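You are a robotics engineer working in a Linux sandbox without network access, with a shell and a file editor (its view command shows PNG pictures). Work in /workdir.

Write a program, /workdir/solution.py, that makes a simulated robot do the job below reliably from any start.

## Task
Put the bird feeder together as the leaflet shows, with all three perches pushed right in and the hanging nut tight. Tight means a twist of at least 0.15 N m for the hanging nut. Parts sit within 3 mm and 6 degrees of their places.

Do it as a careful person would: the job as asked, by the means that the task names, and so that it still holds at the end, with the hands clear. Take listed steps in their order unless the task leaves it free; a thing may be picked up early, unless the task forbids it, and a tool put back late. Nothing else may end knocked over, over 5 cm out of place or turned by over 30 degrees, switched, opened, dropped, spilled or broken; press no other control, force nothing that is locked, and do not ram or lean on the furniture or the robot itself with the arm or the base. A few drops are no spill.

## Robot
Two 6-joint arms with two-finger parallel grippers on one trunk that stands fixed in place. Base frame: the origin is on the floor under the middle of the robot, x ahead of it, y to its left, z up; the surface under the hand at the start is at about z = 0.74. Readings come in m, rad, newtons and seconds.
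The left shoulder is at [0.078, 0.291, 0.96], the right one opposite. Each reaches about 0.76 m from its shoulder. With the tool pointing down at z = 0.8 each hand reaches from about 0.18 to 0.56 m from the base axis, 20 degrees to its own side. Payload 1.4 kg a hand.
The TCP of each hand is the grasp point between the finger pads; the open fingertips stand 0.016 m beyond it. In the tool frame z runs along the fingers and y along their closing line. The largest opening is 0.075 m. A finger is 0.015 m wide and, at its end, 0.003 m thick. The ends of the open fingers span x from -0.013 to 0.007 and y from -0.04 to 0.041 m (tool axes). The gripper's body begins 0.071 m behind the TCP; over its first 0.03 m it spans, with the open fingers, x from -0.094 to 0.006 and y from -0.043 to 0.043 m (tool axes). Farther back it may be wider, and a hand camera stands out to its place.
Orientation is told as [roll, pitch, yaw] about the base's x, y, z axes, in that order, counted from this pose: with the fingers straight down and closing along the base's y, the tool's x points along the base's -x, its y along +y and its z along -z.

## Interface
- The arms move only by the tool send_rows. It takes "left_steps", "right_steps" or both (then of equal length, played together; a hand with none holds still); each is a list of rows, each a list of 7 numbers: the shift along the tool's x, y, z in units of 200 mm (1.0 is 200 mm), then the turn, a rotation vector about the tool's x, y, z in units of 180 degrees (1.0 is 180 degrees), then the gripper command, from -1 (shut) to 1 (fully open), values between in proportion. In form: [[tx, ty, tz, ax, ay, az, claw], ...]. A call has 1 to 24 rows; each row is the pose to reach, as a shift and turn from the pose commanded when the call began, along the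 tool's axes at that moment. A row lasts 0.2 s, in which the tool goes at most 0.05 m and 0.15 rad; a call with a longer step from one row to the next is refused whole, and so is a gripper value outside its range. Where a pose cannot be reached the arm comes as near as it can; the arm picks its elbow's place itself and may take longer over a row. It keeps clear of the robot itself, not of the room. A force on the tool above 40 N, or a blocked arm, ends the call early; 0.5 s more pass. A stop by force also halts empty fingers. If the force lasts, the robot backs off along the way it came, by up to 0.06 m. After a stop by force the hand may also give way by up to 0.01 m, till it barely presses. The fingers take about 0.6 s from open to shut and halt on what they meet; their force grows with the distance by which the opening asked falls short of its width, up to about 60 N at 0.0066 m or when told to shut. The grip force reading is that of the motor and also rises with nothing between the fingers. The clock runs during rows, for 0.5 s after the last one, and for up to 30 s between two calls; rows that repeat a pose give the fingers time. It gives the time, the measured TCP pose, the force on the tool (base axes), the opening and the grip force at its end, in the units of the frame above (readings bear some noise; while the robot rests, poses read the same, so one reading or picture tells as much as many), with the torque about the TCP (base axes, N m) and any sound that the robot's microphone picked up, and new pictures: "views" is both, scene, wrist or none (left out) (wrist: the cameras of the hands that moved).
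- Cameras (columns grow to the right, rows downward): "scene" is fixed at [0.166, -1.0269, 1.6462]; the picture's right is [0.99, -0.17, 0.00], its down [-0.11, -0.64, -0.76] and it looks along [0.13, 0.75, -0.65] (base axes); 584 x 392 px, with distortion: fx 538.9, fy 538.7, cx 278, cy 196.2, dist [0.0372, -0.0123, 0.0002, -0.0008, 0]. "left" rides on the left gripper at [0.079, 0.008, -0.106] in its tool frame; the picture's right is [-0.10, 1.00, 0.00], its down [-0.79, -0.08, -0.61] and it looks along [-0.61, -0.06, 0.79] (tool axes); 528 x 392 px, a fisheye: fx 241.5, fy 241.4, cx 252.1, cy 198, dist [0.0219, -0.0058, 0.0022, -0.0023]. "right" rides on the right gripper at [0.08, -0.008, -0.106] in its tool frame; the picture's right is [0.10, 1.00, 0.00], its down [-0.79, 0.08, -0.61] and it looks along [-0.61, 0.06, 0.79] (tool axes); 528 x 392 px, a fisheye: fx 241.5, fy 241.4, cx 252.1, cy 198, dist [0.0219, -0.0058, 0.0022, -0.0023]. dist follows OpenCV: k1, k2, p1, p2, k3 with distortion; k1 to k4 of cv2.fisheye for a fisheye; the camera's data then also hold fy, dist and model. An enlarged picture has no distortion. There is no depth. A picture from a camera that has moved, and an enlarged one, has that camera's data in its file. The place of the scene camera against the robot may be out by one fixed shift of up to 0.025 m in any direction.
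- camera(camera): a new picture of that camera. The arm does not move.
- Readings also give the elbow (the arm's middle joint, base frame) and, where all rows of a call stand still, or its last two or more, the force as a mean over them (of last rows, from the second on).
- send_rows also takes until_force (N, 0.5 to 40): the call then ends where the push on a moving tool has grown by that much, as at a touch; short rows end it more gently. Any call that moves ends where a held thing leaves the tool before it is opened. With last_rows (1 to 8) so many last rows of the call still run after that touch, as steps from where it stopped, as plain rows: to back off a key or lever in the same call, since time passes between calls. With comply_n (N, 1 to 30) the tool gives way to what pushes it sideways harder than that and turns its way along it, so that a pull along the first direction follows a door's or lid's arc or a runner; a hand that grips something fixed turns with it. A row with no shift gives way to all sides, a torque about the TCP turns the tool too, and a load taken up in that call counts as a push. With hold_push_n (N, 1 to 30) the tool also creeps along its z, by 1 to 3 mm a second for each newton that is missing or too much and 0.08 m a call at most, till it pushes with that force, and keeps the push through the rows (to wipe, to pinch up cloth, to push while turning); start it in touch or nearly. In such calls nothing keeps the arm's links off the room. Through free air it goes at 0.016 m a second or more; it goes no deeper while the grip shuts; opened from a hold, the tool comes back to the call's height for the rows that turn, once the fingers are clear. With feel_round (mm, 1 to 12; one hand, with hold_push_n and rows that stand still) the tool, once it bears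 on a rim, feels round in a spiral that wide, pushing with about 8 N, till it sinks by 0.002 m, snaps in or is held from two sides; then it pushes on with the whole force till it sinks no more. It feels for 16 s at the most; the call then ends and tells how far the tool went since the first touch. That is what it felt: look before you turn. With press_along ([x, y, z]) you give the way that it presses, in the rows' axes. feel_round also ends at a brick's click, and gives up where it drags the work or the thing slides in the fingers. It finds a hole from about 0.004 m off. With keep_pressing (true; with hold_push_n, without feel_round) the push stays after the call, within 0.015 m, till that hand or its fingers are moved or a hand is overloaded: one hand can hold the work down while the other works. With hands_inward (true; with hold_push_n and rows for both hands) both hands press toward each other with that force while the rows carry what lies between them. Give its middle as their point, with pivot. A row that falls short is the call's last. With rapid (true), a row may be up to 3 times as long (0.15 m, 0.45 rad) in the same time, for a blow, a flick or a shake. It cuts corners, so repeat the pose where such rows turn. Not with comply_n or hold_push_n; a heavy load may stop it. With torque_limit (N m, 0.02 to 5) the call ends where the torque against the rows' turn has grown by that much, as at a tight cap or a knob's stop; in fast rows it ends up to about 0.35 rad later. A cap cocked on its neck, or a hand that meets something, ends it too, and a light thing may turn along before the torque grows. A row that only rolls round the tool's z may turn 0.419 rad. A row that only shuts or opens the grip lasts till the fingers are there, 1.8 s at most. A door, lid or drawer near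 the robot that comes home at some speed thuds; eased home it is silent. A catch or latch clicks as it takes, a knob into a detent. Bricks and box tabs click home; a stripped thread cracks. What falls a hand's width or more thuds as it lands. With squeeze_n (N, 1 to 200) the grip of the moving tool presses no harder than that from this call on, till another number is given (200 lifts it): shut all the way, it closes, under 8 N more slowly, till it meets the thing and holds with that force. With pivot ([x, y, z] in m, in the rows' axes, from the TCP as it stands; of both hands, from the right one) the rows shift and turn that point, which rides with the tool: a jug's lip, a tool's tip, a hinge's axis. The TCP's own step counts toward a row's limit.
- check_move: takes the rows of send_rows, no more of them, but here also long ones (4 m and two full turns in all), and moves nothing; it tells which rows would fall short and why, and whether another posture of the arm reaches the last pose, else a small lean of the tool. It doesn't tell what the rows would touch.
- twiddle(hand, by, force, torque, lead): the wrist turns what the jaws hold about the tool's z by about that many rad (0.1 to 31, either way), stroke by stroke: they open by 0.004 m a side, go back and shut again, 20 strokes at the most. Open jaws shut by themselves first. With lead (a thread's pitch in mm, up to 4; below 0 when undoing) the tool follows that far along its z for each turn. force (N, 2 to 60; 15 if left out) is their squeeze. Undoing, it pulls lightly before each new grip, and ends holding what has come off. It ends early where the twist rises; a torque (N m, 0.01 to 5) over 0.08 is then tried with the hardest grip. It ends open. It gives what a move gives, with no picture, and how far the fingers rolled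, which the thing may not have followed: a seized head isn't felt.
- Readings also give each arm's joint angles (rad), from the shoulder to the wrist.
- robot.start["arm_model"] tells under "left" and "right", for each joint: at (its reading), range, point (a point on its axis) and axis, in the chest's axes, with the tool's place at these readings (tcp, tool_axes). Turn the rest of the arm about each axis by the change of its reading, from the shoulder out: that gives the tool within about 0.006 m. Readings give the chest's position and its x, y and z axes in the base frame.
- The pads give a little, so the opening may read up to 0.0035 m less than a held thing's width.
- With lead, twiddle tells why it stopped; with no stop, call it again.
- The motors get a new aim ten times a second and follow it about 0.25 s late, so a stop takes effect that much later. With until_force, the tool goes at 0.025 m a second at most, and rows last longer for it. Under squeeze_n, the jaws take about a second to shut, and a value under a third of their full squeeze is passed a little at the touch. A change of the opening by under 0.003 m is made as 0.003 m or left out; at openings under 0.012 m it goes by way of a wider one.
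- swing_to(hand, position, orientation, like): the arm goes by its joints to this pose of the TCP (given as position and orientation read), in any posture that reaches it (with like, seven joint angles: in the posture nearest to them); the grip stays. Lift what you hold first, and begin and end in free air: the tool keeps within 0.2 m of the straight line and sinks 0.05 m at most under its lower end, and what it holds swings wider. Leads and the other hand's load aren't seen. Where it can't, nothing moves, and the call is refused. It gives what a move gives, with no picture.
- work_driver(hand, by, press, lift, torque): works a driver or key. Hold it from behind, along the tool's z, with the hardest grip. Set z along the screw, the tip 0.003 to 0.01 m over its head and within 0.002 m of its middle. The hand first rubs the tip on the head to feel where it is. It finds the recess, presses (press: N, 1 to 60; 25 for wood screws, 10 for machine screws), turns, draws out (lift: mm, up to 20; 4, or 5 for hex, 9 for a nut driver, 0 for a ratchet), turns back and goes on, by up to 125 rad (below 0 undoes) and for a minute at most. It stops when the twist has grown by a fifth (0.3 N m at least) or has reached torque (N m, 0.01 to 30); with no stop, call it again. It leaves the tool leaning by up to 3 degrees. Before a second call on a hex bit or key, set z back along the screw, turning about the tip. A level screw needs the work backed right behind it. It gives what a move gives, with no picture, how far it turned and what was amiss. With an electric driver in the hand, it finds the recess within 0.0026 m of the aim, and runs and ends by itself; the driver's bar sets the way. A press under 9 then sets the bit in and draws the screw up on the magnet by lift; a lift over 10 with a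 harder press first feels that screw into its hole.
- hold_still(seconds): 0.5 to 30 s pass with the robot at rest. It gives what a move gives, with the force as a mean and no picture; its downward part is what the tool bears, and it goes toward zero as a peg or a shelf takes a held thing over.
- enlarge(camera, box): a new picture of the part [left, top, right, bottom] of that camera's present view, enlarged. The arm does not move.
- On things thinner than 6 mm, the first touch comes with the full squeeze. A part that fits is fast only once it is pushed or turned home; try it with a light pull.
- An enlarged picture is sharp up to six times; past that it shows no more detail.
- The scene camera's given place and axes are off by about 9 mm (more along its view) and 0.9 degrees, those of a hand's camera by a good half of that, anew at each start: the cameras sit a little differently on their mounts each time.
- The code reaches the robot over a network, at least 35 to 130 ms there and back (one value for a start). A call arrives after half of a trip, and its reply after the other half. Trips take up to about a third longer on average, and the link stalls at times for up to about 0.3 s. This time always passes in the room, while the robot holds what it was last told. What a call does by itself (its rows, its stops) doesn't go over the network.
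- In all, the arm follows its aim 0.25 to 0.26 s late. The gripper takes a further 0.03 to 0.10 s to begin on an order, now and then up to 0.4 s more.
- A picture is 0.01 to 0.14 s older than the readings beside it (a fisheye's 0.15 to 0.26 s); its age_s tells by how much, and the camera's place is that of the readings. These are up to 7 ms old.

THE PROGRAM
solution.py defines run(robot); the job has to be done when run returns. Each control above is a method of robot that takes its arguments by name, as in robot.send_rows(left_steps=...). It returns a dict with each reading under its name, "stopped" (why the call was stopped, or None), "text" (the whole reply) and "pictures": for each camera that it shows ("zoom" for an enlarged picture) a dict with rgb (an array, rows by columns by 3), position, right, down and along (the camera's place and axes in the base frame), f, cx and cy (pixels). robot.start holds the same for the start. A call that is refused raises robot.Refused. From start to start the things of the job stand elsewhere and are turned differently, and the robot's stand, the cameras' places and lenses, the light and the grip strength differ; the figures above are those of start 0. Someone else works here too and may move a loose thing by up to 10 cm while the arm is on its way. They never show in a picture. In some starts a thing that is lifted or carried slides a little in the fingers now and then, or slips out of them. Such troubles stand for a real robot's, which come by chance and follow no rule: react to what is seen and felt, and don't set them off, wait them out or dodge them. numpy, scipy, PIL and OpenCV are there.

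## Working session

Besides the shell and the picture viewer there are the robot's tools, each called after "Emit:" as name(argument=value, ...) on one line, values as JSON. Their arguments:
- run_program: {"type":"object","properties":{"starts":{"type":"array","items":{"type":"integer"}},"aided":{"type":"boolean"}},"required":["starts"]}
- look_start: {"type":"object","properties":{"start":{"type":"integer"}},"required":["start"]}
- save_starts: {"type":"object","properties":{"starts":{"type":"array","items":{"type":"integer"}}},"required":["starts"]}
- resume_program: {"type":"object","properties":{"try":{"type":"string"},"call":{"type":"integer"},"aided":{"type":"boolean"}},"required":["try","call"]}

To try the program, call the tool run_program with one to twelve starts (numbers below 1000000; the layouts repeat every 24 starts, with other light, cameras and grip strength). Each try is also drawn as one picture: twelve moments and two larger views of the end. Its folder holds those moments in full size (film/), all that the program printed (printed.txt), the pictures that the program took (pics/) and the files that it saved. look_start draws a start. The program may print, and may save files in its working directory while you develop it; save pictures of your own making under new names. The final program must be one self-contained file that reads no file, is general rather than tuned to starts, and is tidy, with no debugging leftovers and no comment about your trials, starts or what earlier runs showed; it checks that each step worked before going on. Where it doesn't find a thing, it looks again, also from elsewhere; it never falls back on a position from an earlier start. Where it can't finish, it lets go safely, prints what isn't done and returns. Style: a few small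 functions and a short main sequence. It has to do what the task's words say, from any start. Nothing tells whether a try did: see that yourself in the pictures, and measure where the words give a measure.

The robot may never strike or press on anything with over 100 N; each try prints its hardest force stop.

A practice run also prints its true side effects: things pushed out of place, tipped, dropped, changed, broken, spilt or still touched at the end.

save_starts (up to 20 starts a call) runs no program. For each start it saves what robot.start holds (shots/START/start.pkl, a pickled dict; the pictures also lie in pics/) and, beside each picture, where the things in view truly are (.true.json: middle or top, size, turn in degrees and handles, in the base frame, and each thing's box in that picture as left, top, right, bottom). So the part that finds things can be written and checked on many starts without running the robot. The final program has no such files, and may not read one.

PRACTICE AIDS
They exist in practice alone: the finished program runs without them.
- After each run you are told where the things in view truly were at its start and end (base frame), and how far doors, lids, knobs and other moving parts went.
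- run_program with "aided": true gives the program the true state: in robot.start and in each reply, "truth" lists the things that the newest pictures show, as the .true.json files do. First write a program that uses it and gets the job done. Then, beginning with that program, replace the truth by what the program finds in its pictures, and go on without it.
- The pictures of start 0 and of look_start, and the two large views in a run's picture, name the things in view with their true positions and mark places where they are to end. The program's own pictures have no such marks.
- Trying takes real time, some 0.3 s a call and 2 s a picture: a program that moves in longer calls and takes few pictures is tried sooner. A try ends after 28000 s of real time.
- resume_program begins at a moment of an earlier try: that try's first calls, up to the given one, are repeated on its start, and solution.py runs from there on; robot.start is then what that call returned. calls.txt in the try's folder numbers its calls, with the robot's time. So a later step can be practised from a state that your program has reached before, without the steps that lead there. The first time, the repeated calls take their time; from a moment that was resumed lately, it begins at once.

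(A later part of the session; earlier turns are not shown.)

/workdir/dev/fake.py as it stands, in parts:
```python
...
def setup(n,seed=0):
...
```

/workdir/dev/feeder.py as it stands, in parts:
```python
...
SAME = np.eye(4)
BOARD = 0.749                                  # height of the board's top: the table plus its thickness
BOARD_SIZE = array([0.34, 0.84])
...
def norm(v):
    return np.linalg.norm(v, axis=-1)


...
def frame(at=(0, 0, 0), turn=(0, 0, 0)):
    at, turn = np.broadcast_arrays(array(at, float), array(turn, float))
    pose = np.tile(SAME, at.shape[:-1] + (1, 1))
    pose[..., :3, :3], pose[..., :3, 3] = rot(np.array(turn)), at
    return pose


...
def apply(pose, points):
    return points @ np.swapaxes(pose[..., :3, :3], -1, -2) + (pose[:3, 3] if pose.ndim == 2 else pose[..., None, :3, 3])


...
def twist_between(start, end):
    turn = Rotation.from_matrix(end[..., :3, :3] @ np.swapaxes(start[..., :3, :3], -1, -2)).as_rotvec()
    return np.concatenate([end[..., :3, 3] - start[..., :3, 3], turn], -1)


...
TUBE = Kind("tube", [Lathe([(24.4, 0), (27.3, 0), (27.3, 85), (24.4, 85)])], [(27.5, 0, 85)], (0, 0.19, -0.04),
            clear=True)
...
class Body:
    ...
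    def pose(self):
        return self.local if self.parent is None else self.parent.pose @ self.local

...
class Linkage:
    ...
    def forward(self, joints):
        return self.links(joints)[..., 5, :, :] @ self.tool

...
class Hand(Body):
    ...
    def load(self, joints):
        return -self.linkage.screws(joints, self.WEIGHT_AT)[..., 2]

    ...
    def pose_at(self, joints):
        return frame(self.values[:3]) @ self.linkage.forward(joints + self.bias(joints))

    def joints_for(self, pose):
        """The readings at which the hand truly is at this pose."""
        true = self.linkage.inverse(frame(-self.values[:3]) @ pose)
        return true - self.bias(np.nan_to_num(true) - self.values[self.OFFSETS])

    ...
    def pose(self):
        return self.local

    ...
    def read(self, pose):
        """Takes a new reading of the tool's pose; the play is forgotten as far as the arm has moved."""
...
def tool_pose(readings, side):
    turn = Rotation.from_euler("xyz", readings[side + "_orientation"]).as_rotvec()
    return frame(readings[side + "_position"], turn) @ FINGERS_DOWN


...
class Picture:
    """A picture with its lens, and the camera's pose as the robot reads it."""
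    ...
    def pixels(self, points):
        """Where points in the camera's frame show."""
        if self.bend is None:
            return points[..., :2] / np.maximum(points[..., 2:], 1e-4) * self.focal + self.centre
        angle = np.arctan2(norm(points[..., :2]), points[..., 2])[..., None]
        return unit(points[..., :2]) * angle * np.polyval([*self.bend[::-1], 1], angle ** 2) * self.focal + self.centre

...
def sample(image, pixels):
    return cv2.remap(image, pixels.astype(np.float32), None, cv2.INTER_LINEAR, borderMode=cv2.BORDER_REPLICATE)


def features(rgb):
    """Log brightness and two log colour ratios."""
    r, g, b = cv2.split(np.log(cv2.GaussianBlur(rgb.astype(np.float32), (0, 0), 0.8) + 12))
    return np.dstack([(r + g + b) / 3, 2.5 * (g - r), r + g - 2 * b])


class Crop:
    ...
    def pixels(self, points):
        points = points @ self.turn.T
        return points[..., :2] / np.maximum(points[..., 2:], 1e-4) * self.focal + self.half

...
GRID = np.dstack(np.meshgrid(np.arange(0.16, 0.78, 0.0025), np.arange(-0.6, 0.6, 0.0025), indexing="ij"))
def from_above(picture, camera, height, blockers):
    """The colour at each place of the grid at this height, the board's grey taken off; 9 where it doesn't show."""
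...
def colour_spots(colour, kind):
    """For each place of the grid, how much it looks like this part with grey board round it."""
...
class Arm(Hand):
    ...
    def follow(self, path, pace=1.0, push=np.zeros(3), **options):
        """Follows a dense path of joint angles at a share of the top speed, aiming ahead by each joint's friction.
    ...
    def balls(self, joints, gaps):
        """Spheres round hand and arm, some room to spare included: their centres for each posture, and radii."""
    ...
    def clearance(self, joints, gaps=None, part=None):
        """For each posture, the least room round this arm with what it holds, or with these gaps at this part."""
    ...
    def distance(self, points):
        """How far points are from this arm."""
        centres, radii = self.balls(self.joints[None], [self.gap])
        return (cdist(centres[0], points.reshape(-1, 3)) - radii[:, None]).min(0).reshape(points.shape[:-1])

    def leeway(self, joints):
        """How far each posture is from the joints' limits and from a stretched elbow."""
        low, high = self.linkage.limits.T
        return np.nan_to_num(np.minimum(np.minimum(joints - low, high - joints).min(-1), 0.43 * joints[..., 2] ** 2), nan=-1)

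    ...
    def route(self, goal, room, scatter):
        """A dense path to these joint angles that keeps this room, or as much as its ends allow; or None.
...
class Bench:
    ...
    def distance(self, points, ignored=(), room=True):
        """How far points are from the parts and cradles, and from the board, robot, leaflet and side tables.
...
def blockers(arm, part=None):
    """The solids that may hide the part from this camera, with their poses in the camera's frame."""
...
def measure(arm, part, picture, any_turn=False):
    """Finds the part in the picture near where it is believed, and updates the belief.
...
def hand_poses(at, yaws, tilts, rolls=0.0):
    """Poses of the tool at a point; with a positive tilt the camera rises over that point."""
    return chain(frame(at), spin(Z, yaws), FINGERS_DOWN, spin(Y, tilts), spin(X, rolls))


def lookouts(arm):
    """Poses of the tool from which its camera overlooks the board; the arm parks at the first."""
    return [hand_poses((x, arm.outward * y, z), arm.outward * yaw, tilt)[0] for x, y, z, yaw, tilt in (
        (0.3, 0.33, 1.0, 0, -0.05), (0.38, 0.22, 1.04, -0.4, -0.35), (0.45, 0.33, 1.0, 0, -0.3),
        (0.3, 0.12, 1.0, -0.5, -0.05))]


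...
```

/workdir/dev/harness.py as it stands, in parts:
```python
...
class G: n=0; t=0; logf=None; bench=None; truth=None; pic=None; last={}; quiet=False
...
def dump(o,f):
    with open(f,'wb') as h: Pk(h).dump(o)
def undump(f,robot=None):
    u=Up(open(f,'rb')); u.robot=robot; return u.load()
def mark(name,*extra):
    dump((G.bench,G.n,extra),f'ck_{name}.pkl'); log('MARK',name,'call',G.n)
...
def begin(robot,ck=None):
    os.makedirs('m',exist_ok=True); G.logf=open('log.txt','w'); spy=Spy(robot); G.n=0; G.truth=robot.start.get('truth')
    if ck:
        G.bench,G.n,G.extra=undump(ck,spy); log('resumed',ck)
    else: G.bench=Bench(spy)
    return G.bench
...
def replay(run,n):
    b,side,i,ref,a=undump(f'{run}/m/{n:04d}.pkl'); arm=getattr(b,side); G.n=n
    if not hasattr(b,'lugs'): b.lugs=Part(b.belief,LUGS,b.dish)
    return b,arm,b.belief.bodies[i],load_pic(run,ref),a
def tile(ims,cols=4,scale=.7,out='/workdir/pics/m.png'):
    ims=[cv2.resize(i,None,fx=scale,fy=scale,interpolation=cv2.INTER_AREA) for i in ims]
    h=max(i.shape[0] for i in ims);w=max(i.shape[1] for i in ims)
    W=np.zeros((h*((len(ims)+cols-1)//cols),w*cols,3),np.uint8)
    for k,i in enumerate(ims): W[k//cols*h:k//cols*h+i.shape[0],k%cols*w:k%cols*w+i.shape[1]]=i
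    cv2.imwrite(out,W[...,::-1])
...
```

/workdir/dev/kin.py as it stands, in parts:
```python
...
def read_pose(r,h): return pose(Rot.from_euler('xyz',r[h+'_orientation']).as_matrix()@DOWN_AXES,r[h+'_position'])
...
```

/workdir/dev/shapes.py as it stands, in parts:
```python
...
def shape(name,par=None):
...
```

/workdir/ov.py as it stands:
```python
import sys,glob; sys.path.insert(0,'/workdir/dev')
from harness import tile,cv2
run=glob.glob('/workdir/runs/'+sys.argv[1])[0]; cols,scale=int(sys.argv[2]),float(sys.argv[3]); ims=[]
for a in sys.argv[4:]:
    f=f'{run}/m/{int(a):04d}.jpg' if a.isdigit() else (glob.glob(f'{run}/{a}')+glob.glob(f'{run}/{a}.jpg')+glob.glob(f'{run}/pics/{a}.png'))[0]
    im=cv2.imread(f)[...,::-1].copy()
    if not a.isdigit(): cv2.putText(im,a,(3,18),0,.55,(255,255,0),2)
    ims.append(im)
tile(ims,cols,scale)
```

View /workdir/runs/059_start64/film.png

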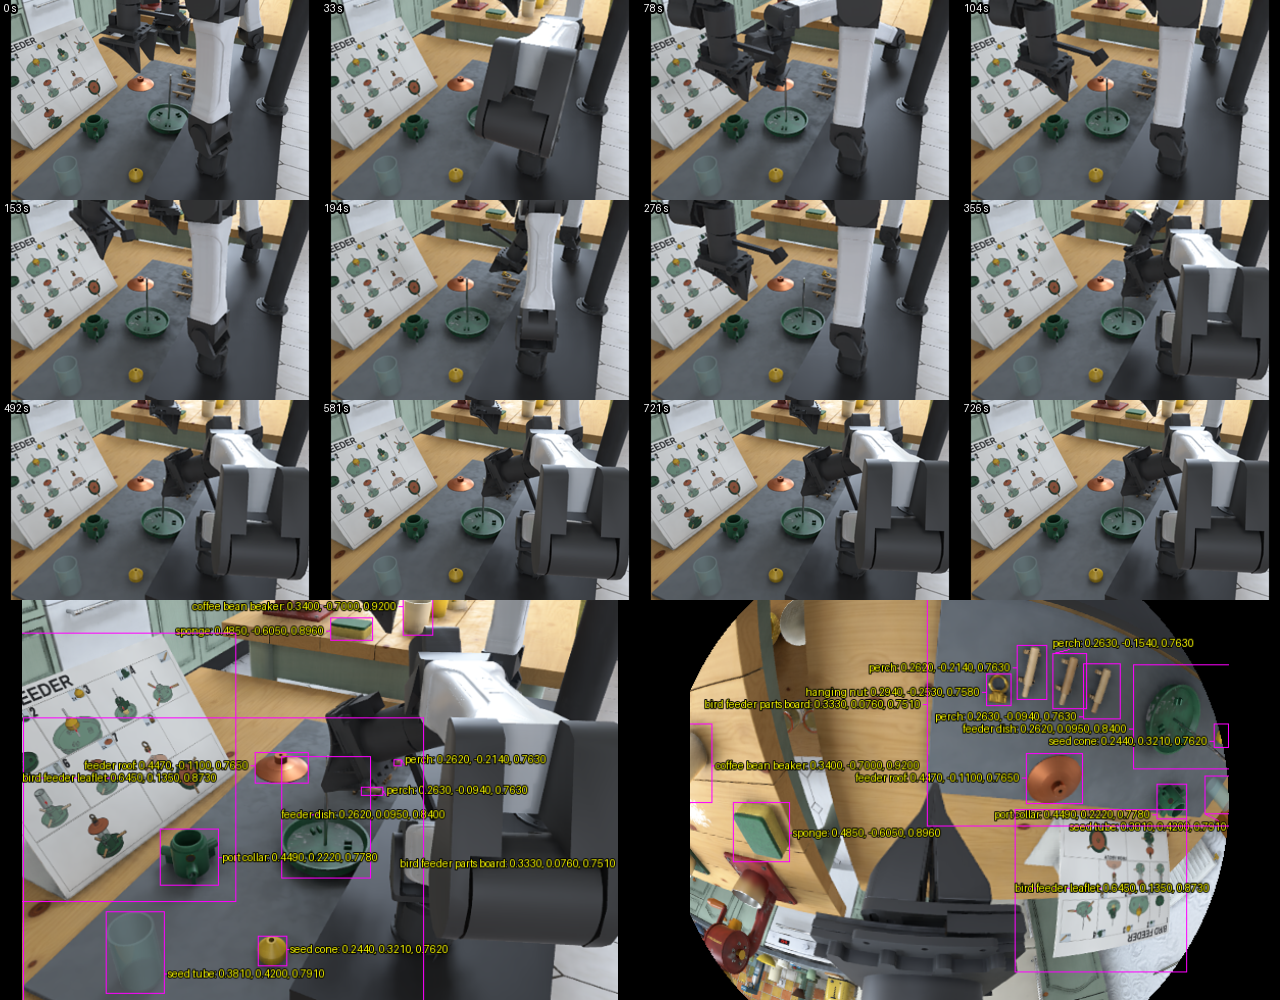

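```bash
cd /workdir; sed -n '76,330p' runs/059_start64/log.txt | grep -v 'perch\|nut\|fingertips' | cut -c1-170 | awk '{k=$3 $4 $5 $6; if(k!=p)print; p=k}' | head -60; cat > /tmp/t1.py <<'E'
import sys; sys.path.insert(0,'/workdir/dev')
from harness import *
for n in (15,18,21,24,27,30,37,40,43,47,50,53,104):
    b,side,i,ref,a=undump(f'runs/059_start64/m/{n:04d}.pkl'); arm=getattr(b,side)
    c,r=arm.balls(arm.joints[None],[0])
    c=c[0]; k=np.argmin(c[:,0]-r)
    print(n,side,arm.joints.round(2),'tcp',arm.pose[:3,3].round(3),'cam',arm.camera.pose[:3,3].round(3),'wrist',c[-9].round(3),c[-8].round(3),'elbow',c[-7].round(2),'clear %.3f'%arm.clearance(arm.joints[None])[0], b.dish.pose[:2,3].round(3))
E
python3 /tmp/t1.py
```

```text
 140  251.5 see R dish ok agree 0.76 chi 2.5 size 191 [-0.4  1.2 -1.  -0.   0.2  0. ] 0.6s
 144  259.1 > sweep ['tube']
 161  285.3 !! trouble: cannot find the tube
 161  285.3    at [('attempt', 1738), ('survey', 1224), ('find', 1193)]
 171  299.5 > sweep []
 174  306.7 see L dish ok agree 0.89 chi 7.2 size 200 [ 4.5 -1.   3.5  0.1 -0.7  0.4] 0.6s
 175  314.2   reply send_rows None ["left hand out of reach, approached as far as the arm can: row 15 (row 15: the arm would meet the robot's body; short by 0.011 m and 0
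 178  316.1 see L dish ok agree 0.59 chi 3.6 size 146 [-2.   1.8 -2.8  0.4  0.3  0. ] 0.3s
 179  317.6   reply send_rows None ["left hand out of reach, approached as far as the arm can: row 2 (row 2: the arm would meet the robot's body; short by 0.005 m and 0.1
 181  318.4 see L dish ok agree 0.58 chi 0.3 size 152 [ 0.  -0.  -0.3  0.   0.   0. ] 0.4s
 182  320.0   reply send_rows None ["left hand out of reach, approached as far as the arm can: row 2 (row 2: the arm would meet the robot's body; short by 0.005 m and 0.1
 184  320.8 see L dish ok agree 0.62 chi 0.3 size 152 [-0.1  0.1 -0.2  0.   0.  -0. ] 0.5s
 185  322.5   reply send_rows None ["left hand out of reach, approached as far as the arm can: row 2 (row 2: the arm would meet the robot's body; short by 0.004 m and 0.1
 187  323.3 see L dish ok agree 0.65 chi 0.2 size 152 [-0.2  0.2 -0.1  0.   0.  -0. ] 0.5s
 188  324.9   reply send_rows None ["left hand out of reach, approached as far as the arm can: row 2 (row 2: the arm would meet the robot's body; short by 0.006 m and 0.1
 190  325.7 see L dish ok agree 0.65 chi 0.1 size 152 [-0.1  0.2 -0.1  0.   0.   0. ] 0.3s
 191  326.9   reply send_rows None ["left hand out of reach, approached as far as the arm can: row 1 (row 1: the arm would meet the robot's body; short by 0.009 m and 0.0
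 198  337.1 see R dish ok agree 0.78 chi 1.3 size 200 [-0.4  0.2  1.3  0.2  0.1 -0.1] 0.4s
 213  371.3 > sweep ['tube']
 214  372.6   reply send_rows None ["left hand out of reach, approached as far as the arm can: row 1 (row 1: the arm would meet the robot's body; short by 0.005 m and 0.0
 233  391.7 !! trouble: cannot find the tube
 233  391.7    at [('attempt', 1738), ('survey', 1224), ('find', 1193)]
 234  393.1   reply send_rows None ["left hand out of reach, approached as far as the arm can: row 1 (row 1: the arm would meet the robot's body; short by 0.005 m and 0.0
 243  404.0 > sweep []
 245  407.5   reply send_rows None ["left hand out of reach, approached as far as the arm can: row 1 (row 1: the arm would meet the robot's body; short by 0.003 m and 0.0
 247  408.2 see L dish ok agree 0.66 chi 0.6 size 149 [-0.   0.9 -0.5  0.1  0.   0. ] 0.5s
 248  409.9   reply send_rows None ["left hand out of reach, approached as far as the arm can: row 2 (row 2: the arm would meet the robot's body; short by 0.007 m and 0.1
 250  410.6 see L dish ok agree 0.68 chi 0.1 size 151 [ 0.1 -0.  -0.2  0.   0.   0. ] 0.5s
 251  412.1   reply send_rows None ["left hand out of reach, approached as far as the arm can: row 1 (row 1: the arm would meet the robot's body; short by 0.003 m and 0.0
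 253  412.8 see L dish ok agree 0.67 chi 0.0 size 151 [-0.1  0.1 -0.   0.   0.   0. ] 0.5s
 254  414.3   reply send_rows None ["left hand out of reach, approached as far as the arm can: row 1 (row 1: the arm would meet the robot's body; short by 0.003 m and 0.0
 256  415.0 see L dish ok agree 0.65 chi 0.0 size 151 [-0.1  0.1  0.   0.   0.   0. ] 0.4s
 257  416.4   reply send_rows None ["left hand out of reach, approached as far as the arm can: row 1 (row 1: the arm would meet the robot's body; short by 0.003 m and 0.0
 259  417.2 see L dish ok agree 0.66 chi 0.1 size 151 [-0.   0.1 -0.1  0.   0.   0. ] 0.4s
 260  418.6   reply send_rows None ["left hand out of reach, approached as far as the arm can: row 1 (row 1: the arm would meet the robot's body; short by 0.003 m and 0.0
 262  419.4 see L dish ok agree 0.65 chi 0.1 size 151 [ 0.1  0.  -0.1  0.   0.   0. ] 0.4s
 263  420.7   reply send_rows None ["left hand out of reach, approached as far as the arm can: row 1 (row 1: the arm would meet the robot's body; short by 0.006 m and 0.0
 270  431.4 see R dish ok agree 0.78 chi 1.0 size 200 [-0.5  0.2  1.1  0.1  0.1 -0. ] 0.7s
 285  466.2 > sweep ['tube']
 286  467.6   reply send_rows None ["left hand out of reach, approached as far as the arm can: row 1 (row 1: the arm would meet the robot's body; short by 0.005 m and 0.0
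 305  486.8 !! trouble: cannot find the tube
 305  486.8    at [('attempt', 1738), ('survey', 1224), ('find', 1193)]
 306  488.4   reply send_rows None ["left hand out of reach, approached as far as the arm can: row 1 (row 1: the arm would meet the robot's body; short by 0.006 m and 0.0
 315  499.2 > sweep []
 317  502.6   reply send_rows None ["left hand out of reach, approached as far as the arm can: row 1 (row 1: the arm would meet the robot's body; short by 0.003 m and 0.0
 319  503.3 see L dish ok agree 0.62 chi 0.4 size 149 [-0.   0.5 -0.5  0.1  0.  -0. ] 0.3s
 320  504.8   reply send_rows None ["left hand out of reach, approached as far as the arm can: row 2 (row 2: the arm would meet the robot's body; short by 0.007 m and 0.1
 322  505.6 see L dish ok agree 0.69 chi 0.1 size 151 [ 0.1  0.  -0.1  0.   0.   0. ] 0.3s
 323  506.9   reply send_rows None ["left hand out of reach, approached as far as the arm can: row 1 (row 1: the arm would meet the robot's body; short by 0.003 m and 0.0
 325  507.6 see L dish ok agree 0.67 chi 0.1 size 151 [ 0.1  0.  -0.2  0.   0.   0. ] 0.4s
 326  509.2   reply send_rows None ["left hand out of reach, approached as far as the arm can: row 2 (row 2: the arm would meet the robot's body; short by 0.009 m and 0.1
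 328  510.0 see L dish ok agree 0.68 chi 0.1 size 151 [ 0.   0.  -0.2  0.   0.  -0. ] 0.4s
 329  511.6   reply send_rows None ["left hand out of reach, approached as far as the arm can: row 2 (row 2: the arm would meet the robot's body; short by 0.009 m and 0.1
 331  512.3 see L dish ok agree 0.66 chi 0.1 size 151 [ 0.1  0.  -0.1  0.   0.  -0. ] 0.4s
 332  514.0   reply send_rows None ["left hand out of reach, approached as far as the arm can: row 2 (row 2: the arm would meet the robot's body; short by 0.009 m and 0.1
 334  514.7 see L dish ok agree 0.64 chi 0.1 size 151 [ 0.1  0.  -0.1  0.   0.   0. ] 0.4s
 335  516.0   reply send_rows None ["left hand out of reach, approached as far as the arm can: row 1 (row 1: the arm would meet the robot's body; short by 0.006 m and 0.0
 342  526.4 see R dish ok agree 0.79 chi 0.6 size 200 [-0.5  0.2  0.7  0.1  0.1  0. ] 0.6s
 357  560.1 > sweep ['tube']
 358  561.6   reply send_rows None ["left hand out of reach, approached as far as the arm can: row 1 (row 1: the arm would meet the robot's body; short by 0.005 m and 0.0
15 left [ 1.58 -0.92  2.59  1.27  2.04 -0.58] tcp [0.15 0.23 0.94] cam [0.15 0.32 1.05] wrist [0.06 0.16 1.1 ] [0.06 0.2  1.16] elbow [0.06 0.49 1.12] clear 0.041 [0.24 0.06]
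18 left [ 1.57 -0.91  2.59  1.26  2.03 -0.52] tcp [0.16 0.23 0.94] cam [0.15 0.32 1.05] wrist [0.06 0.15 1.1 ] [0.06 0.19 1.17] elbow [0.06 0.49 1.12] clear 0.038 [0.25 0.07]
21 left [ 1.57 -0.91  2.59  1.25  2.03 -0.52] tcp [0.16 0.23 0.94] cam [0.15 0.32 1.04] wrist [0.06 0.15 1.09] [0.06 0.19 1.16] elbow [0.06 0.49 1.12] clear 0.037 [0.25 0.07]
24 left [ 1.41 -0.82  2.55  1.11  1.93 -0.23] tcp [0.15 0.21 0.93] cam [0.11 0.31 1.02] wrist [0.09 0.13 1.11] [0.08 0.18 1.17] elbow [0.03 0.47 1.14] clear 0.032 [0.25 0.07]
27 left [ 1.41 -0.82  2.55  1.1   1.93 -0.23] tcp [0.14 0.21 0.94] cam [0.11 0.31 1.02] wrist [0.08 0.13 1.11] [0.08 0.18 1.18] elbow [0.03 0.47 1.14] clear 0.031 [0.25 0.07]
30 left [ 1.41 -0.82  2.55  1.1   1.92 -0.23] tcp [0.14 0.21 0.94] cam [0.11 0.31 1.02] wrist [0.08 0.13 1.11] [0.07 0.18 1.18] elbow [0.03 0.47 1.14] clear 0.030 [0.25 0.07]
37 right [ 1.4  -0.69  2.77  0.33  1.8  -1.95] tcp [ 0.18 -0.06  0.93] cam [ 0.23 -0.12  1.05] wrist [ 0.08 -0.21  0.99] [ 0.07 -0.23  1.07] elbow [ 0.04 -0.44  1.16] clear 0.030 [0.25 0.07]
40 right [1.36 0.12 2.06 0.06 1.91 1.89] tcp [0.18 0.17 0.98] cam [0.06 0.15 1.04] wrist [ 0.13 -0.01  1.03] [ 0.12 -0.05  1.09] elbow [ 0.08 -0.25  1.22] clear 0.032 [0.24 0.07]
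43 right [0.91 1.13 0.54 1.28 0.91 1.4 ] tcp [0.28 0.2  0.93] cam [0.26 0.17 1.06] wrist [0.34 0.06 1.03] [0.35 0.07 1.1 ] elbow [ 0.22 -0.09  1.07] clear 0.056 [0.24 0.07]
47 right [ 1.14  1.1   0.59  1.4   2.05 -1.02] tcp [0.37 0.1  0.91] cam [0.36 0.05 1.04] wrist [0.25 0.1  1.04] [0.26 0.12 1.11] elbow [ 0.17 -0.07  1.08] clear 0.040 [0.24 0.07]
50 right [ 0.76  0.3   1.82  0.93  0.95 -1.93] tcp [ 0.29 -0.    0.9 ] cam [ 0.4  -0.07  0.95] wrist [ 0.26 -0.11  1.06] [ 0.28 -0.1   1.13] elbow [ 0.13 -0.23  1.21] clear 0.048 [0.24 0.07]
53 right [ 1.36 -0.03  2.23  0.34  1.83 -0.03] tcp [0.18 0.01 0.9 ] cam [ 0.13 -0.1   0.95] wrist [ 0.11 -0.08  1.03] [ 0.11 -0.1   1.1 ] elbow [ 0.07 -0.29  1.22] clear 0.029 [0.24 0.07]
104 left [-0.54 -0.45  2.66  1.16  0.86  1.59] tcp [0.21 0.23 0.93] cam [0.23 0.24 1.07] wrist [0.21 0.39 1.01] [0.21 0.39 1.09] elbow [-0.03  0.25  1.2 ] clear 0.049 [0.25 0.07]
```

```bash
cd /workdir; cat dev/fake.py | head -70
```

```text
"a kinematic stand-in: perfect perception, for the planning"
import sys; sys.path.insert(0,'/workdir/dev')
from harness import *
class Fake:
    class Refused(Exception): pass
    def __init__(s,n):
        s.start=pickle.load(open(f'/workdir/shots/{n}/start.pkl','rb')); s.T={h:tool_pose(s.start,h) for h in('left','right')}; s.r=dict(s.start,stopped=None,text='',pictures={}); s.n=0; s.turns=0
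    def send_rows(s,**k):
        for h in s.T:
            if h+'_steps' in k:
                R=array(k[h+'_steps']); P=frame(R[:,:3]*.2,R[:,3:6]*pi); d=twist_between(np.r_[SAME[None],P[:-1]],P)
                assert len(R)<=24 and norm(d[:,:3]).max()<.05 and norm(d[:,3:]).max()<.15,(len(R),d)
                arm=getattr(G.bench,h); s.T[h]=s.T[h]@P[-1]
                s.r[h+'_position']=s.T[h][:3,3]; s.r[h+'_orientation']=Rotation.from_matrix(s.T[h][:3,:3]@FINGERS_DOWN[:3,:3]).as_euler('xyz')
                if R[-1,6]>-1: s.r[h+'_finger_gap']=(R[-1,6]+1)/2*.075
                elif 'squeeze_n' in k:
                    near=[p for p in G.bench.parts if p.known and G.bench.distance(apply(arm.pose,Z[None]*.01),[q for q in G.bench.parts if q is not p],False)[0]<.002]
                    p=min(near,key=lambda p:p.kind.radius,default=None)
                    s.r[h+'_finger_gap']=0 if p is None else .005 if p.kind is NUT and p.parent is G.bench.dish else GRIPS[p.kind].width
                s.turns+='torque_limit' in k; s.r['stopped']='torque' if 'torque_limit' in k and s.turns>20 else None
        return s.r
def truths(n):
    T={}
    for f in sorted(glob.glob(f'/workdir/shots/{n}/pics/*.true.json')):
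        d=json.load(open(f)); d=d if isinstance(d,list) else d.get('things',d)
        for t in d: T.setdefault(t['name'].split()[-1],{})[tuple(t['centre'])]=t.get('yaw',0)
    return T
def setup(n,seed=0):
    G.n=0; b=G.bench=Bench(Spy(Fake(n))); T=truths(n); dice=np.random.default_rng(n+100*seed); perch=sorted(T['perch'],key=lambda c:-c[1])
    for a in b.arms:
        a.friction=np.full(6,1e-9); a.values[a.OFFSETS]=dice.normal(0,1,6)*array([.5,.5,.5,3,1,2.5])*DEG; a.read(tool_pose(b.robot.start,a.side))
    for p in b.parts:
        c=perch[b.perches.index(p)] if p.kind is PERCH else list(T[p.kind.name])[0]; yaw=T[p.kind.name][c]*DEG
        p.rest(c[0],c[1],{PERCH:pi,NUT:yaw-pi/2}.get(p.kind,yaw),1)
    b.board=array([perch[0][0]+.069,perch[0][1]+.172])+np.outer((-.5,.5),BOARD_SIZE); b.floor=BOARD
    for p,c in zip(b.perches,b.cradles): c.local=p.pose; c.known=True
    b.belief.cov*=1e-2; return b
notes=[]
def wrapf(name,fmt):
    f=getattr(F,name)
    def g(*a,**k):
        t=time.time(); r=f(*a,**k); s=fmt(a,r,time.time()-t)
        if s: notes.append(s)
        return r
    setattr(F,name,g)
wrapf('set_down',lambda a,r,t:'[%s>%.2f,%.2f]'%(a[1].kind.name[:4],*a[2][:2,3]))
wrapf('prepare',lambda a,r,t:'%s:%s%.2f%s'%(a[1].kind.name[:3],r[0].side[0].upper(),a[2](0)[0],'(%ds)'%t if t>20 else ''))
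F.look=lambda arm,part:True; F.print=lambda s:notes.append('!!'+s); G.moves=False; G.quiet=True
def job(n,seed=0):
    b=setup(n,seed); notes.clear(); t=time.time()
    for step,part in F.steps(b):
        for b.good in (.15,.3):
            try:
                F.free_hands(b); notes.extend(['turn:%.2f'%F.plan_turning(b)[0]] if step is F.tighten else []); dump(b,f'/tmp/fk_{n}.pkl'); getattr(F,step.__name__)(b,part); break
            except Trouble as e: notes.append('!!%s(%s)'%(e,traceback.extract_tb(e.__traceback__)[-3:][0].name))
        else: break
    else:
        try: F.free_hands(b)
        except Trouble as e: notes.append('!!end %s'%e)
    print(n,' '.join(notes),'| %d calls %ds'%(G.n,time.time()-t),flush=True)
if __name__=='__main__':
    for n in sys.argv[1:]: job(int(n)%24,int(n)//24)
```

```bash
cd /workdir; python3 ov.py '059*' 4 0.7 37 40 43 47 50 54 118 121; ls runs/059_start64/pics | head -5; ls runs/059_start64/pics | wc -l
```

```text
000_left.json
000_left.png
000_right.json
000_right.png
000_scene.json
498
```

View /workdir/pics/m.png

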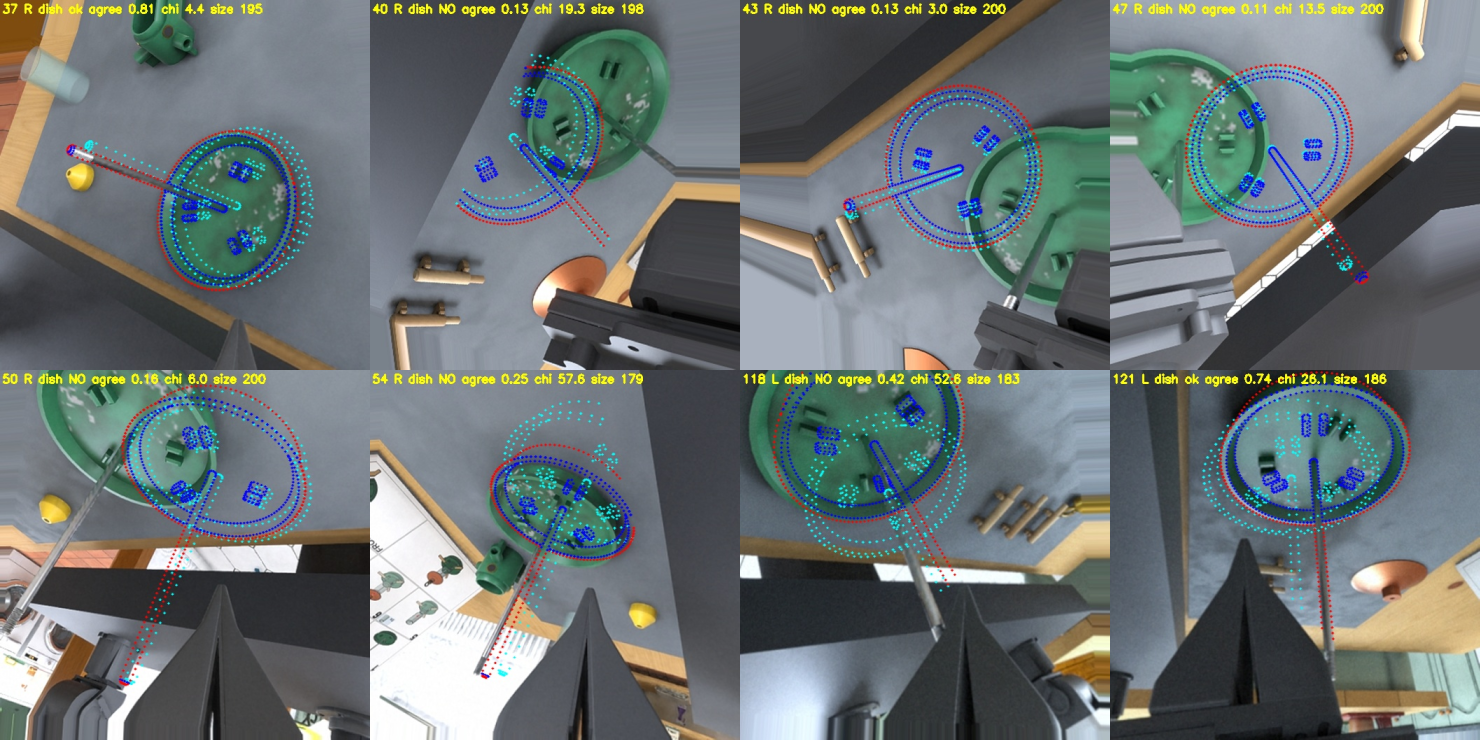

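```bash
cd /workdir; cat > /tmp/t6.py <<'E'
import sys; sys.path.insert(0,'/workdir/dev')
from harness import *
b,arm,part,pic,a=replay('runs/059_start64',37); F.measure(arm,part,pic)
b2,side,i,ref,a=undump('runs/059_start64/m/0040.pkl'); goal=b2.right.joints
for room,sc in ((0.02, 0.3), (0.015, 0.6), (0.01, 0.2)):
    p=arm.route(goal,room,sc)
    if p is not None: break
print(room,len(p))
e=undump('runs/059_start64/ck_end.pkl')[0]
e.dish.local=frame((0.245,0.0676,BOARD))
for q in p[::6]:
    out=[]
    for B in (b,e):
        c,r=B.right.balls(q[None],[0]); d=B.distance(c,[x for x in B.parts+B.cradles if x is not B.dish],False)[0]-r; out+=[round(1e3*d.min()),d.argmin()]
    print(q.round(2),arm.pose_at(q)[:3,3].round(3),out)
E
python3 /tmp/t6.py | head -60
```

```text
  37    0.0 see R dish ok agree 0.81 chi 4.4 size 195 [-6.3  9.   6.8  0.9  0.2 -0.1] 0.4s
0.02 157
[ 1.4  -0.69  2.77  0.33  1.8  -1.95] [ 0.19 -0.07  0.92] [77, np.int64(17), 77, np.int64(17)]
[ 1.39 -0.67  2.73  0.32  1.81 -1.8 ] [ 0.19 -0.06  0.93] [78, np.int64(17), 78, np.int64(17)]
[ 1.37 -0.65  2.69  0.31  1.82 -1.65] [ 0.2  -0.06  0.94] [73, np.int64(1), 72, np.int64(0)]
[ 1.35 -0.63  2.65  0.31  1.83 -1.5 ] [ 0.21 -0.06  0.95] [72, np.int64(14), 73, np.int64(14)]
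[ 1.33 -0.61  2.61  0.3   1.83 -1.35] [ 0.21 -0.06  0.96] [75, np.int64(14), 76, np.int64(14)]
[ 1.32 -0.59  2.57  0.29  1.84 -1.2 ] [ 0.22 -0.06  0.97] [78, np.int64(0), 78, np.int64(0)]
[ 1.3  -0.58  2.53  0.28  1.85 -1.06] [ 0.22 -0.05  0.98] [81, np.int64(0), 81, np.int64(0)]
[ 1.28 -0.56  2.49  0.27  1.86 -0.91] [ 0.23 -0.05  0.99] [84, np.int64(0), 84, np.int64(0)]
[ 1.26 -0.54  2.45  0.27  1.87 -0.76] [ 0.23 -0.04  1.  ] [88, np.int64(0), 88, np.int64(0)]
[ 1.25 -0.52  2.41  0.26  1.87 -0.61] [ 0.23 -0.04  1.  ] [92, np.int64(1), 92, np.int64(1)]
[ 1.23 -0.5   2.37  0.25  1.88 -0.46] [ 0.24 -0.03  1.01] [96, np.int64(1), 96, np.int64(1)]
[ 1.21 -0.48  2.33  0.24  1.89 -0.31] [ 0.24 -0.02  1.02] [102, np.int64(1), 101, np.int64(1)]
[ 1.19 -0.46  2.29  0.23  1.9  -0.16] [ 0.24 -0.02  1.03] [108, np.int64(1), 108, np.int64(1)]
[ 1.18 -0.45  2.24  0.23  1.91 -0.01] [ 0.25 -0.01  1.05] [116, np.int64(1), 116, np.int64(1)]
[ 1.16 -0.43  2.2   0.22  1.92  0.13] [0.25 0.   1.06] [126, np.int64(1), 125, np.int64(1)]
[ 1.14 -0.41  2.16  0.21  1.92  0.28] [0.26 0.01 1.07] [138, np.int64(1), 137, np.int64(1)]
[ 1.12 -0.39  2.12  0.2   1.93  0.43] [0.27 0.02 1.09] [151, np.int64(43), 150, np.int64(15)]
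[ 1.11 -0.37  2.08  0.19  1.94  0.58] [0.27 0.03 1.1 ] [155, np.int64(43), 155, np.int64(43)]
[ 1.1  -0.35  2.05  0.19  1.95  0.7 ] [0.28 0.03 1.11] [159, np.int64(43), 158, np.int64(43)]
[ 1.13 -0.29  2.06  0.17  1.94  0.85] [0.27 0.06 1.1 ] [154, np.int64(43), 153, np.int64(43)]
[ 1.16 -0.23  2.06  0.15  1.94  1.  ] [0.26 0.07 1.08] [139, np.int64(15), 136, np.int64(15)]
[ 1.2  -0.17  2.06  0.14  1.93  1.15] [0.24 0.09 1.06] [125, np.int64(15), 121, np.int64(15)]
[ 1.23 -0.11  2.06  0.12  1.93  1.3 ] [0.23 0.11 1.05] [112, np.int64(15), 108, np.int64(15)]
[ 1.26 -0.06  2.06  0.11  1.92  1.44] [0.22 0.13 1.03] [102, np.int64(15), 98, np.int64(15)]
[1.29 0.   2.06 0.09 1.92 1.59] [0.21 0.14 1.01] [92, np.int64(14), 88, np.int64(14)]
[1.33 0.06 2.06 0.07 1.91 1.74] [0.2  0.15 1.  ] [79, np.int64(22), 76, np.int64(22)]
[1.36 0.12 2.06 0.06 1.91 1.89] [0.18 0.17 0.98] [63, np.int64(24), 62, np.int64(24)]
```

```bash
cd /workdir; cat > /tmp/t7.py <<'E'
import sys; sys.path.insert(0,'/workdir/dev')
from harness import *
run='runs/059_start64'
b=undump(run+'/m/0077.pkl')[0]; print(b.board)
e=undump(run+'/ck_end.pkl')[0]; print(e.board)
ims=[]
fs=[f for f in sorted(glob.glob(run+'/pics/*left.json'))][:12]
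for f in fs:
    d=json.load(open(f)); d['rgb']=cv2.imread(f[:-4]+'png')[...,::-1].copy(); pic=Picture(d); arm=b.left
    arm.read(pic.read_pose@inv(arm.mount)); 
    col=from_above(pic,arm.camera.pose,0.0425,blockers(arm)); sp=colour_spots(col,TUBE)
    k=norm(GRID-(0.376,0.42))<.02
    print(f[-14:],arm.pose[:3,3].round(2),'max %.2f'%sp.max(),GRID.reshape(-1,2)[sp.argmax()],'near %.2f'%sp[k].max(),np.median(col[k],0))
    ims+=[d['rgb']]
tile(ims[1:9],4,.7)
E
python3 /tmp/t7.py | head -30
```

```text
[[ 0.15 -0.34]
 [ 0.49  0.5 ]]
[[ 0.15 -0.35]
 [ 0.49  0.49]]
/000_left.json [0.28 0.18 1.02] max 0.24 [ 0.78 -0.57] near 0.02 [ 0.34 -0.12]
/010_left.json [0.29 0.33 1.  ] max 0.02 [0.22 0.  ] near 0.00 [ 0.32 -0.17]
/038_left.json [0.38 0.22 1.04] max 0.16 [0.78 0.3 ] near 0.00 [9. 9.]
/040_left.json [0.3  0.33 1.  ] max 0.02 [0.21 0.17] near 0.00 [ 0.31 -0.17]
/073_left.json [0.3  0.33 1.  ] max 0.02 [ 0.29 -0.02] near 0.00 [ 0.31 -0.17]
/096_left.json [0.38 0.22 1.04] max 0.15 [0.78 0.3 ] near 0.00 [9. 9.]
/098_left.json [0.45 0.33 1.  ] max 0.18 [ 0.78 -0.46] near 0.00 [9. 9.]
/101_left.json [0.3  0.12 1.  ] max 0.08 [0.71 0.19] near 0.04 [ 0.33 -0.14]
/148_left.json [0.38 0.23 1.03] max 0.16 [0.71 0.3 ] near 0.00 [9. 9.]
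/150_left.json [0.3  0.33 1.  ] max 0.01 [ 0.22 -0.  ] near 0.00 [ 0.31 -0.17]
/175_left.json [0.3  0.33 1.  ] max 0.01 [0.21 0.18] near 0.00 [ 0.31 -0.17]
/179_left.json [0.38 0.22 1.04] max 0.19 [0.78 0.3 ] near 0.00 [9. 9.]
```

View /workdir/pics/m.png

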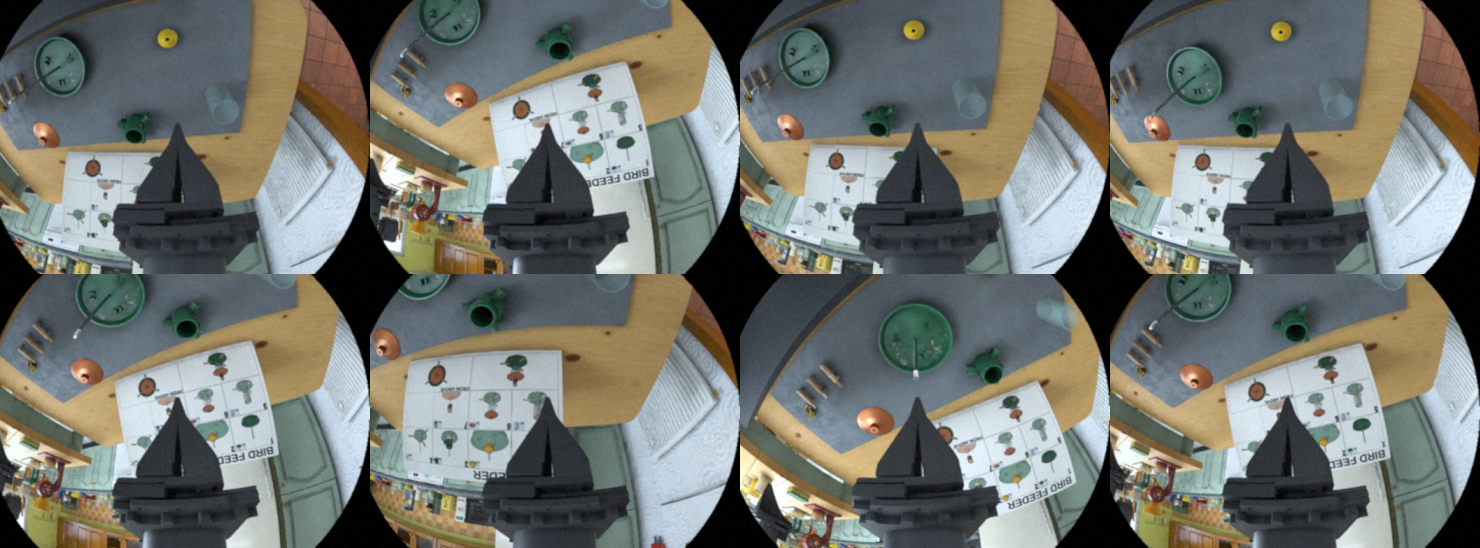

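```bash
cd /workdir; cat > /tmp/t8.py <<'E'
import sys; sys.path.insert(0,'/workdir/dev')
from harness import *
import fake
# raw colour of board and tube in the start pictures of all saved starts
for n in sorted(int(os.path.basename(d)) for d in glob.glob('shots/*')):
    b=fake.setup(n); out=[]
    for arm in b.arms:
        arm.values[arm.OFFSETS]=0; arm.read(tool_pose(b.robot.start,arm.side))
        pic=arm.lens; P=apply(inv(arm.camera.pose),np.dstack([GRID,np.full(GRID.shape[:2],BOARD)]))
        raw=sample(features(pic.rgb),pic.pixels(P))[...,1:]; col=from_above(pic,arm.camera.pose,0,blockers(arm)); sh=col[...,0]<9
        on=sh&(abs(GRID-b.board.mean(0))<BOARD_SIZE/2-.03).all(-1); reg=sh&(abs(GRID-(.42,0))<(.16,.4)).all(-1)
        out.append('%s raw %s left %s share %.2f'%(arm.side[0],np.median(raw[on],0),np.median(col[on],0),(reg&(norm(raw-np.median(raw[on],0))<.15)).sum()/reg.sum()))
    print(n,*out)
run='runs/059_start64'; b=undump(run+'/m/0077.pkl')[0]; f=run+'/pics/073_left.json'
d=json.load(open(f)); d['rgb']=cv2.imread(f[:-4]+'png')[...,::-1].copy(); pic=Picture(d); arm=b.left; arm.read(pic.read_pose@inv(arm.mount))
P=apply(inv(arm.camera.pose),np.dstack([GRID,np.full(GRID.shape[:2],BOARD)])); raw=sample(features(pic.rgb),pic.pixels(P))[...,1:]; col=from_above(pic,arm.camera.pose,0,blockers(arm))
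for c in ((.3,.25),(.3,.45),(.45,.33),(.25,-.02),(.45,.48)):
    k=norm(GRID-c)<.012; print(c,np.median(raw[k],0),np.median(col[k],0))
E
python3 /tmp/t8.py | head -40
```

```text
0 l raw [ 0.15 -0.04] left [0. 0.] share 0.72 r raw [ 0.13 -0.06] left [ 0. -0.] share 0.77
1 l raw [0.07 0.09] left [-0.  0.] share 0.88 r raw [0.05 0.09] left [-0.  0.] share 0.82
2 l raw [ 0.11 -0.07] left [0. 0.] share 0.85 r raw [-0.01  0.09] left [-0. -0.] share 0.87
3 l raw [ 0.11 -0.08] left [0. 0.] share 0.65 r raw [ 0.07 -0.04] left [ 0. -0.] share 0.66
4 l raw [0.04 0.  ] left [-0.  0.] share 0.86 r raw [-0.    0.02] left [-0.  0.] share 0.91
5 l raw [ 0.04 -0.08] left [-0.    0.01] share 0.70 r raw [ 0.05 -0.11] left [0. 0.] share 0.87
6 l raw [-0.03  0.04] left [-0.  0.] share 0.84 r raw [-0.05  0.07] left [ 0. -0.] share 0.84
7 l raw [ 0.13 -0.18] left [ 0.02 -0.03] share 0.30 r raw [ 0.15 -0.21] left [-0.    0.01] share 0.30
8 l raw [ 0.02 -0.03] left [-0.  0.] share 0.87 r raw [0.04 0.03] left [-0.  0.] share 0.67
9 l raw [ 0.12 -0.1 ] left [0. 0.] share 0.77 r raw [ 0.04 -0.05] left [ 0. -0.] share 0.71
10 l raw [ 0.14 -0.08] left [0. 0.] share 0.78 r raw [ 0.15 -0.1 ] left [ 0. -0.] share 0.71
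11 l raw [ 0.04 -0.06] left [0. 0.] share 0.66 r raw [ 0.11 -0.08] left [ 0. -0.] share 0.74
12 l raw [-0.   -0.04] left [-0.  0.] share 0.70 r raw [-0.13  0.15] left [-0.  0.] share 0.81
13 l raw [ 0.21 -0.18] left [0.   0.01] share 0.66 r raw [ 0.16 -0.09] left [ 0.01 -0.01] share 0.65
14 l raw [ 0.06 -0.06] left [ 0.01 -0.01] share 0.66 r raw [0.06 0.01] left [-0. -0.] share 0.65
15 l raw [0.07 0.03] left [ 0.   -0.01] share 0.72 r raw [0.08 0.03] left [ 0.   -0.01] share 0.66
16 l raw [ 0.07 -0.04] left [-0.  0.] share 0.72 r raw [ 0.1  -0.08] left [-0.  0.] share 0.63
17 l raw [0.   0.07] left [-0.  0.] share 0.75 r raw [0.02 0.07] left [-0.  0.] share 0.70
18 l raw [ 0.14 -0.07] left [0. 0.] share 0.86 r raw [ 0.14 -0.05] left [0. 0.] share 0.90
19 l raw [ 0.18 -0.09] left [ 0. -0.] share 0.89 r raw [0.12 0.  ] left [ 0. -0.] share 0.88
20 l raw [0.08 0.03] left [-0.    0.01] share 0.72 r raw [ 0.11 -0.02] left [0. 0.] share 0.73
21 l raw [ 0.06 -0.03] left [0. 0.] share 0.82 r raw [ 0.09 -0.07] left [0. 0.] share 0.83
22 l raw [ 0.05 -0.09] left [-0.  0.] share 0.68 r raw [ 0.09 -0.12] left [ 0.01 -0.01] share 0.70
23 l raw [ 0.14 -0.05] left [ 0. -0.] share 0.61 r raw [-0.03  0.08] left [0. 0.] share 0.49
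(0.3, 0.25) [ 0.25 -0.25] [ 0.11 -0.14]
(0.3, 0.45) [ 0.27 -0.28] [ 0.12 -0.17]
(0.45, 0.33) [ 0.26 -0.25] [ 0.13 -0.13]
(0.25, -0.02) [ 0.24 -0.24] [9. 9.]
(0.45, 0.48) [ 0.32 -0.28] [ 0.17 -0.16]
```

```bash
cd /workdir; cat > dev/selfcol.py <<'E'
import sys; sys.path.insert(0,'/workdir/dev')
from harness import *
def main(robot):
    b=begin(robot); G.moves=False; G.verbose=False; b.floor=0.74; b.board=array([(0.17,-.5),(.8,.5)]); b.TRUNK=array([(-1,0,0),(-.9,.1,.1)])
    out=[]; dice=np.random.default_rng(1)
    for arm in b.arms:
        o=arm.other; far=o.joints.copy(); o.follow(np.linspace(o.joints,o.joints_for(lookouts(o)[0]),30))
        far=o.joints.copy(); far[0]=-0.9; o.follow(np.linspace(o.joints,far,40))
        arm.follow(np.linspace(arm.joints,arm.joints_for(lookouts(arm)[0]),30))
        n=0
        while n<(450 if arm is b.left else 200):
            P=hand_poses((dice.uniform(.1,.4),arm.outward*dice.uniform(-.2,.45),dice.uniform(.78,1.1)),dice.uniform(-pi,pi),dice.uniform(-1.4,.7),dice.uniform(-.9,.9))[0]
            q=arm.joints_for(P)
            if arm.leeway(q)<.04: continue
            path=np.linspace(arm.joints,q,25)[1:]
            if arm.clearance(path).min()<.005: continue
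            s=twist_between(SAME,inv(arm.linkage.forward(arm.aim))@arm.linkage.forward(path))
            try: r=robot.check_move(**{arm.side+'_steps':np.c_[s[:,:3]/.2,s[:,3:]/pi,np.ones(24)].tolist()})['text']
            except robot.Refused as e: r='REFUSED '+str(e)
            out.append((arm.side,path,r)); n+=1
        o.follow(np.linspace(o.joints,o.joints_for(lookouts(o)[0]),30))
    pickle.dump(out,open('selfcol.pkl','wb')); mark('end')
E
cat > solution.py <<'E'
import sys; sys.path.insert(0,'/workdir/dev')
import selfcol
def run(robot):
    selfcol.main(robot)
E
```

```text
(no output)
```

Emit:
run_program(starts=[7], aided=true)

```text
start 7: the program ran to its end; ended at 76 s after 658 calls; force stops 0; side effects: none; picture: runs/060_start7/film.png
truly, at the start (base frame, m): feeder dish middle [0.468, -0.047, 0.84], turned 101.0 degrees; seed cone middle [0.43, 0.069, 0.762], turned -3.0 degrees; port collar middle [0.388, 0.165, 0.778], turned -107.0 degrees; perch middle [0.47, -0.25, 0.763], turned -90.0 degrees; perch middle [0.47, -0.31, 0.763], turned -90.0 degrees; perch middle [0.471, -0.37, 0.763], turned -90.0 degrees; seed tube middle [0.563, 0.142, 0.791], turned 158.0 degrees; feeder roof middle [0.633, -0.025, 0.765], turned -82.0 degrees; hanging nut middle [0.575, -0.397, 0.758], turned -134.0 degrees
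truly, at the end (base frame, m): feeder dish middle [0.468, -0.047, 0.84], turned 101.0 degrees; seed cone middle [0.43, 0.069, 0.762], turned -3.0 degrees; port collar middle [0.388, 0.165, 0.778], turned -107.0 degrees; perch middle [0.47, -0.25, 0.763], turned -90.0 degrees; perch middle [0.47, -0.31, 0.763], turned -90.0 degrees; perch middle [0.471, -0.37, 0.763], turned -90.0 degrees; seed tube middle [0.563, 0.142, 0.791], turned 158.0 degrees; feeder roof middle [0.633, -0.025, 0.765], turned -82.0 degrees; hanging nut middle [0.575, -0.397, 0.758], turned -134.0 degrees; bird feeder parts board middle [0.538, -0.08, 0.751], turned -90.0 degrees
```

```bash
cd /workdir; cat > /tmp/t9.py <<'E'
import sys; sys.path.insert(0,'/workdir/dev')
from harness import *
import re,collections
out=pickle.load(open('runs/060_start7/selfcol.pkl','rb')); b=undump('runs/060_start7/ck_end.pkl')[0]
C=collections.Counter(re.sub(r'[-\d.]+','#',t.replace('\n',' '))[:140] for s,p,t in out)
for k,v in C.most_common(12): print(v,k)
print([t for s,p,t in out if 'body' in t][0][:700])
E
python3 /tmp/t9.py | head -40
```

```text
608 every row is in reach
7 left hand would fall short: row #, # (row #: the arm would meet the robot's body; short by # m and # rad; no clear posture reaches the last 
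5 right hand would fall short: row # (row #: the arm would meet the robot's body; short by # m and # rad; no clear posture reaches the last po
3 right hand would fall short: row #, #, #, #, #, # (row #: the arm would meet the robot's body; short by # m and # rad; no clear posture reac
3 right hand would fall short: row #, #, # (row #: the arm would meet the robot's body; short by # m and # rad; no clear posture reaches the l
3 right hand would fall short: row #, # (row #: the arm would meet the robot's body; short by # m and # rad; no clear posture reaches the last
2 left hand would fall short: row #, #, #, # (row #: the arm would meet the robot's body; short by # m and # rad; no clear posture reaches the
2 left hand would fall short: row # (row #: joint # at its end (# is at the shoulder); short by # m and # rad; another posture of the arm reac
2 left hand would fall short: row #, #, #, #, #, #, #, #, #, # (row #: the arm would meet the robot's body; short by # m and # rad; no clear p
1 left hand would fall short: row #, # (row #: joint # at its end (# is at the shoulder); short by # m and # rad; another posture of the arm r
1 left hand would fall short: row #, #, #, #, #, #, #, #, #, #, # (row #: the arm would meet the robot's body; short by # m and # rad; no clea
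1 left hand would fall short: row #, #, # (row #: joint # at its end (# is at the shoulder); short by # m and # rad; another posture of the ar
left hand would fall short: row 21, 22, 23, 24 (row 21: the arm would meet the robot's body; short by 0.006 m and 0.052 rad; no clear posture reaches the last pose from here)
```

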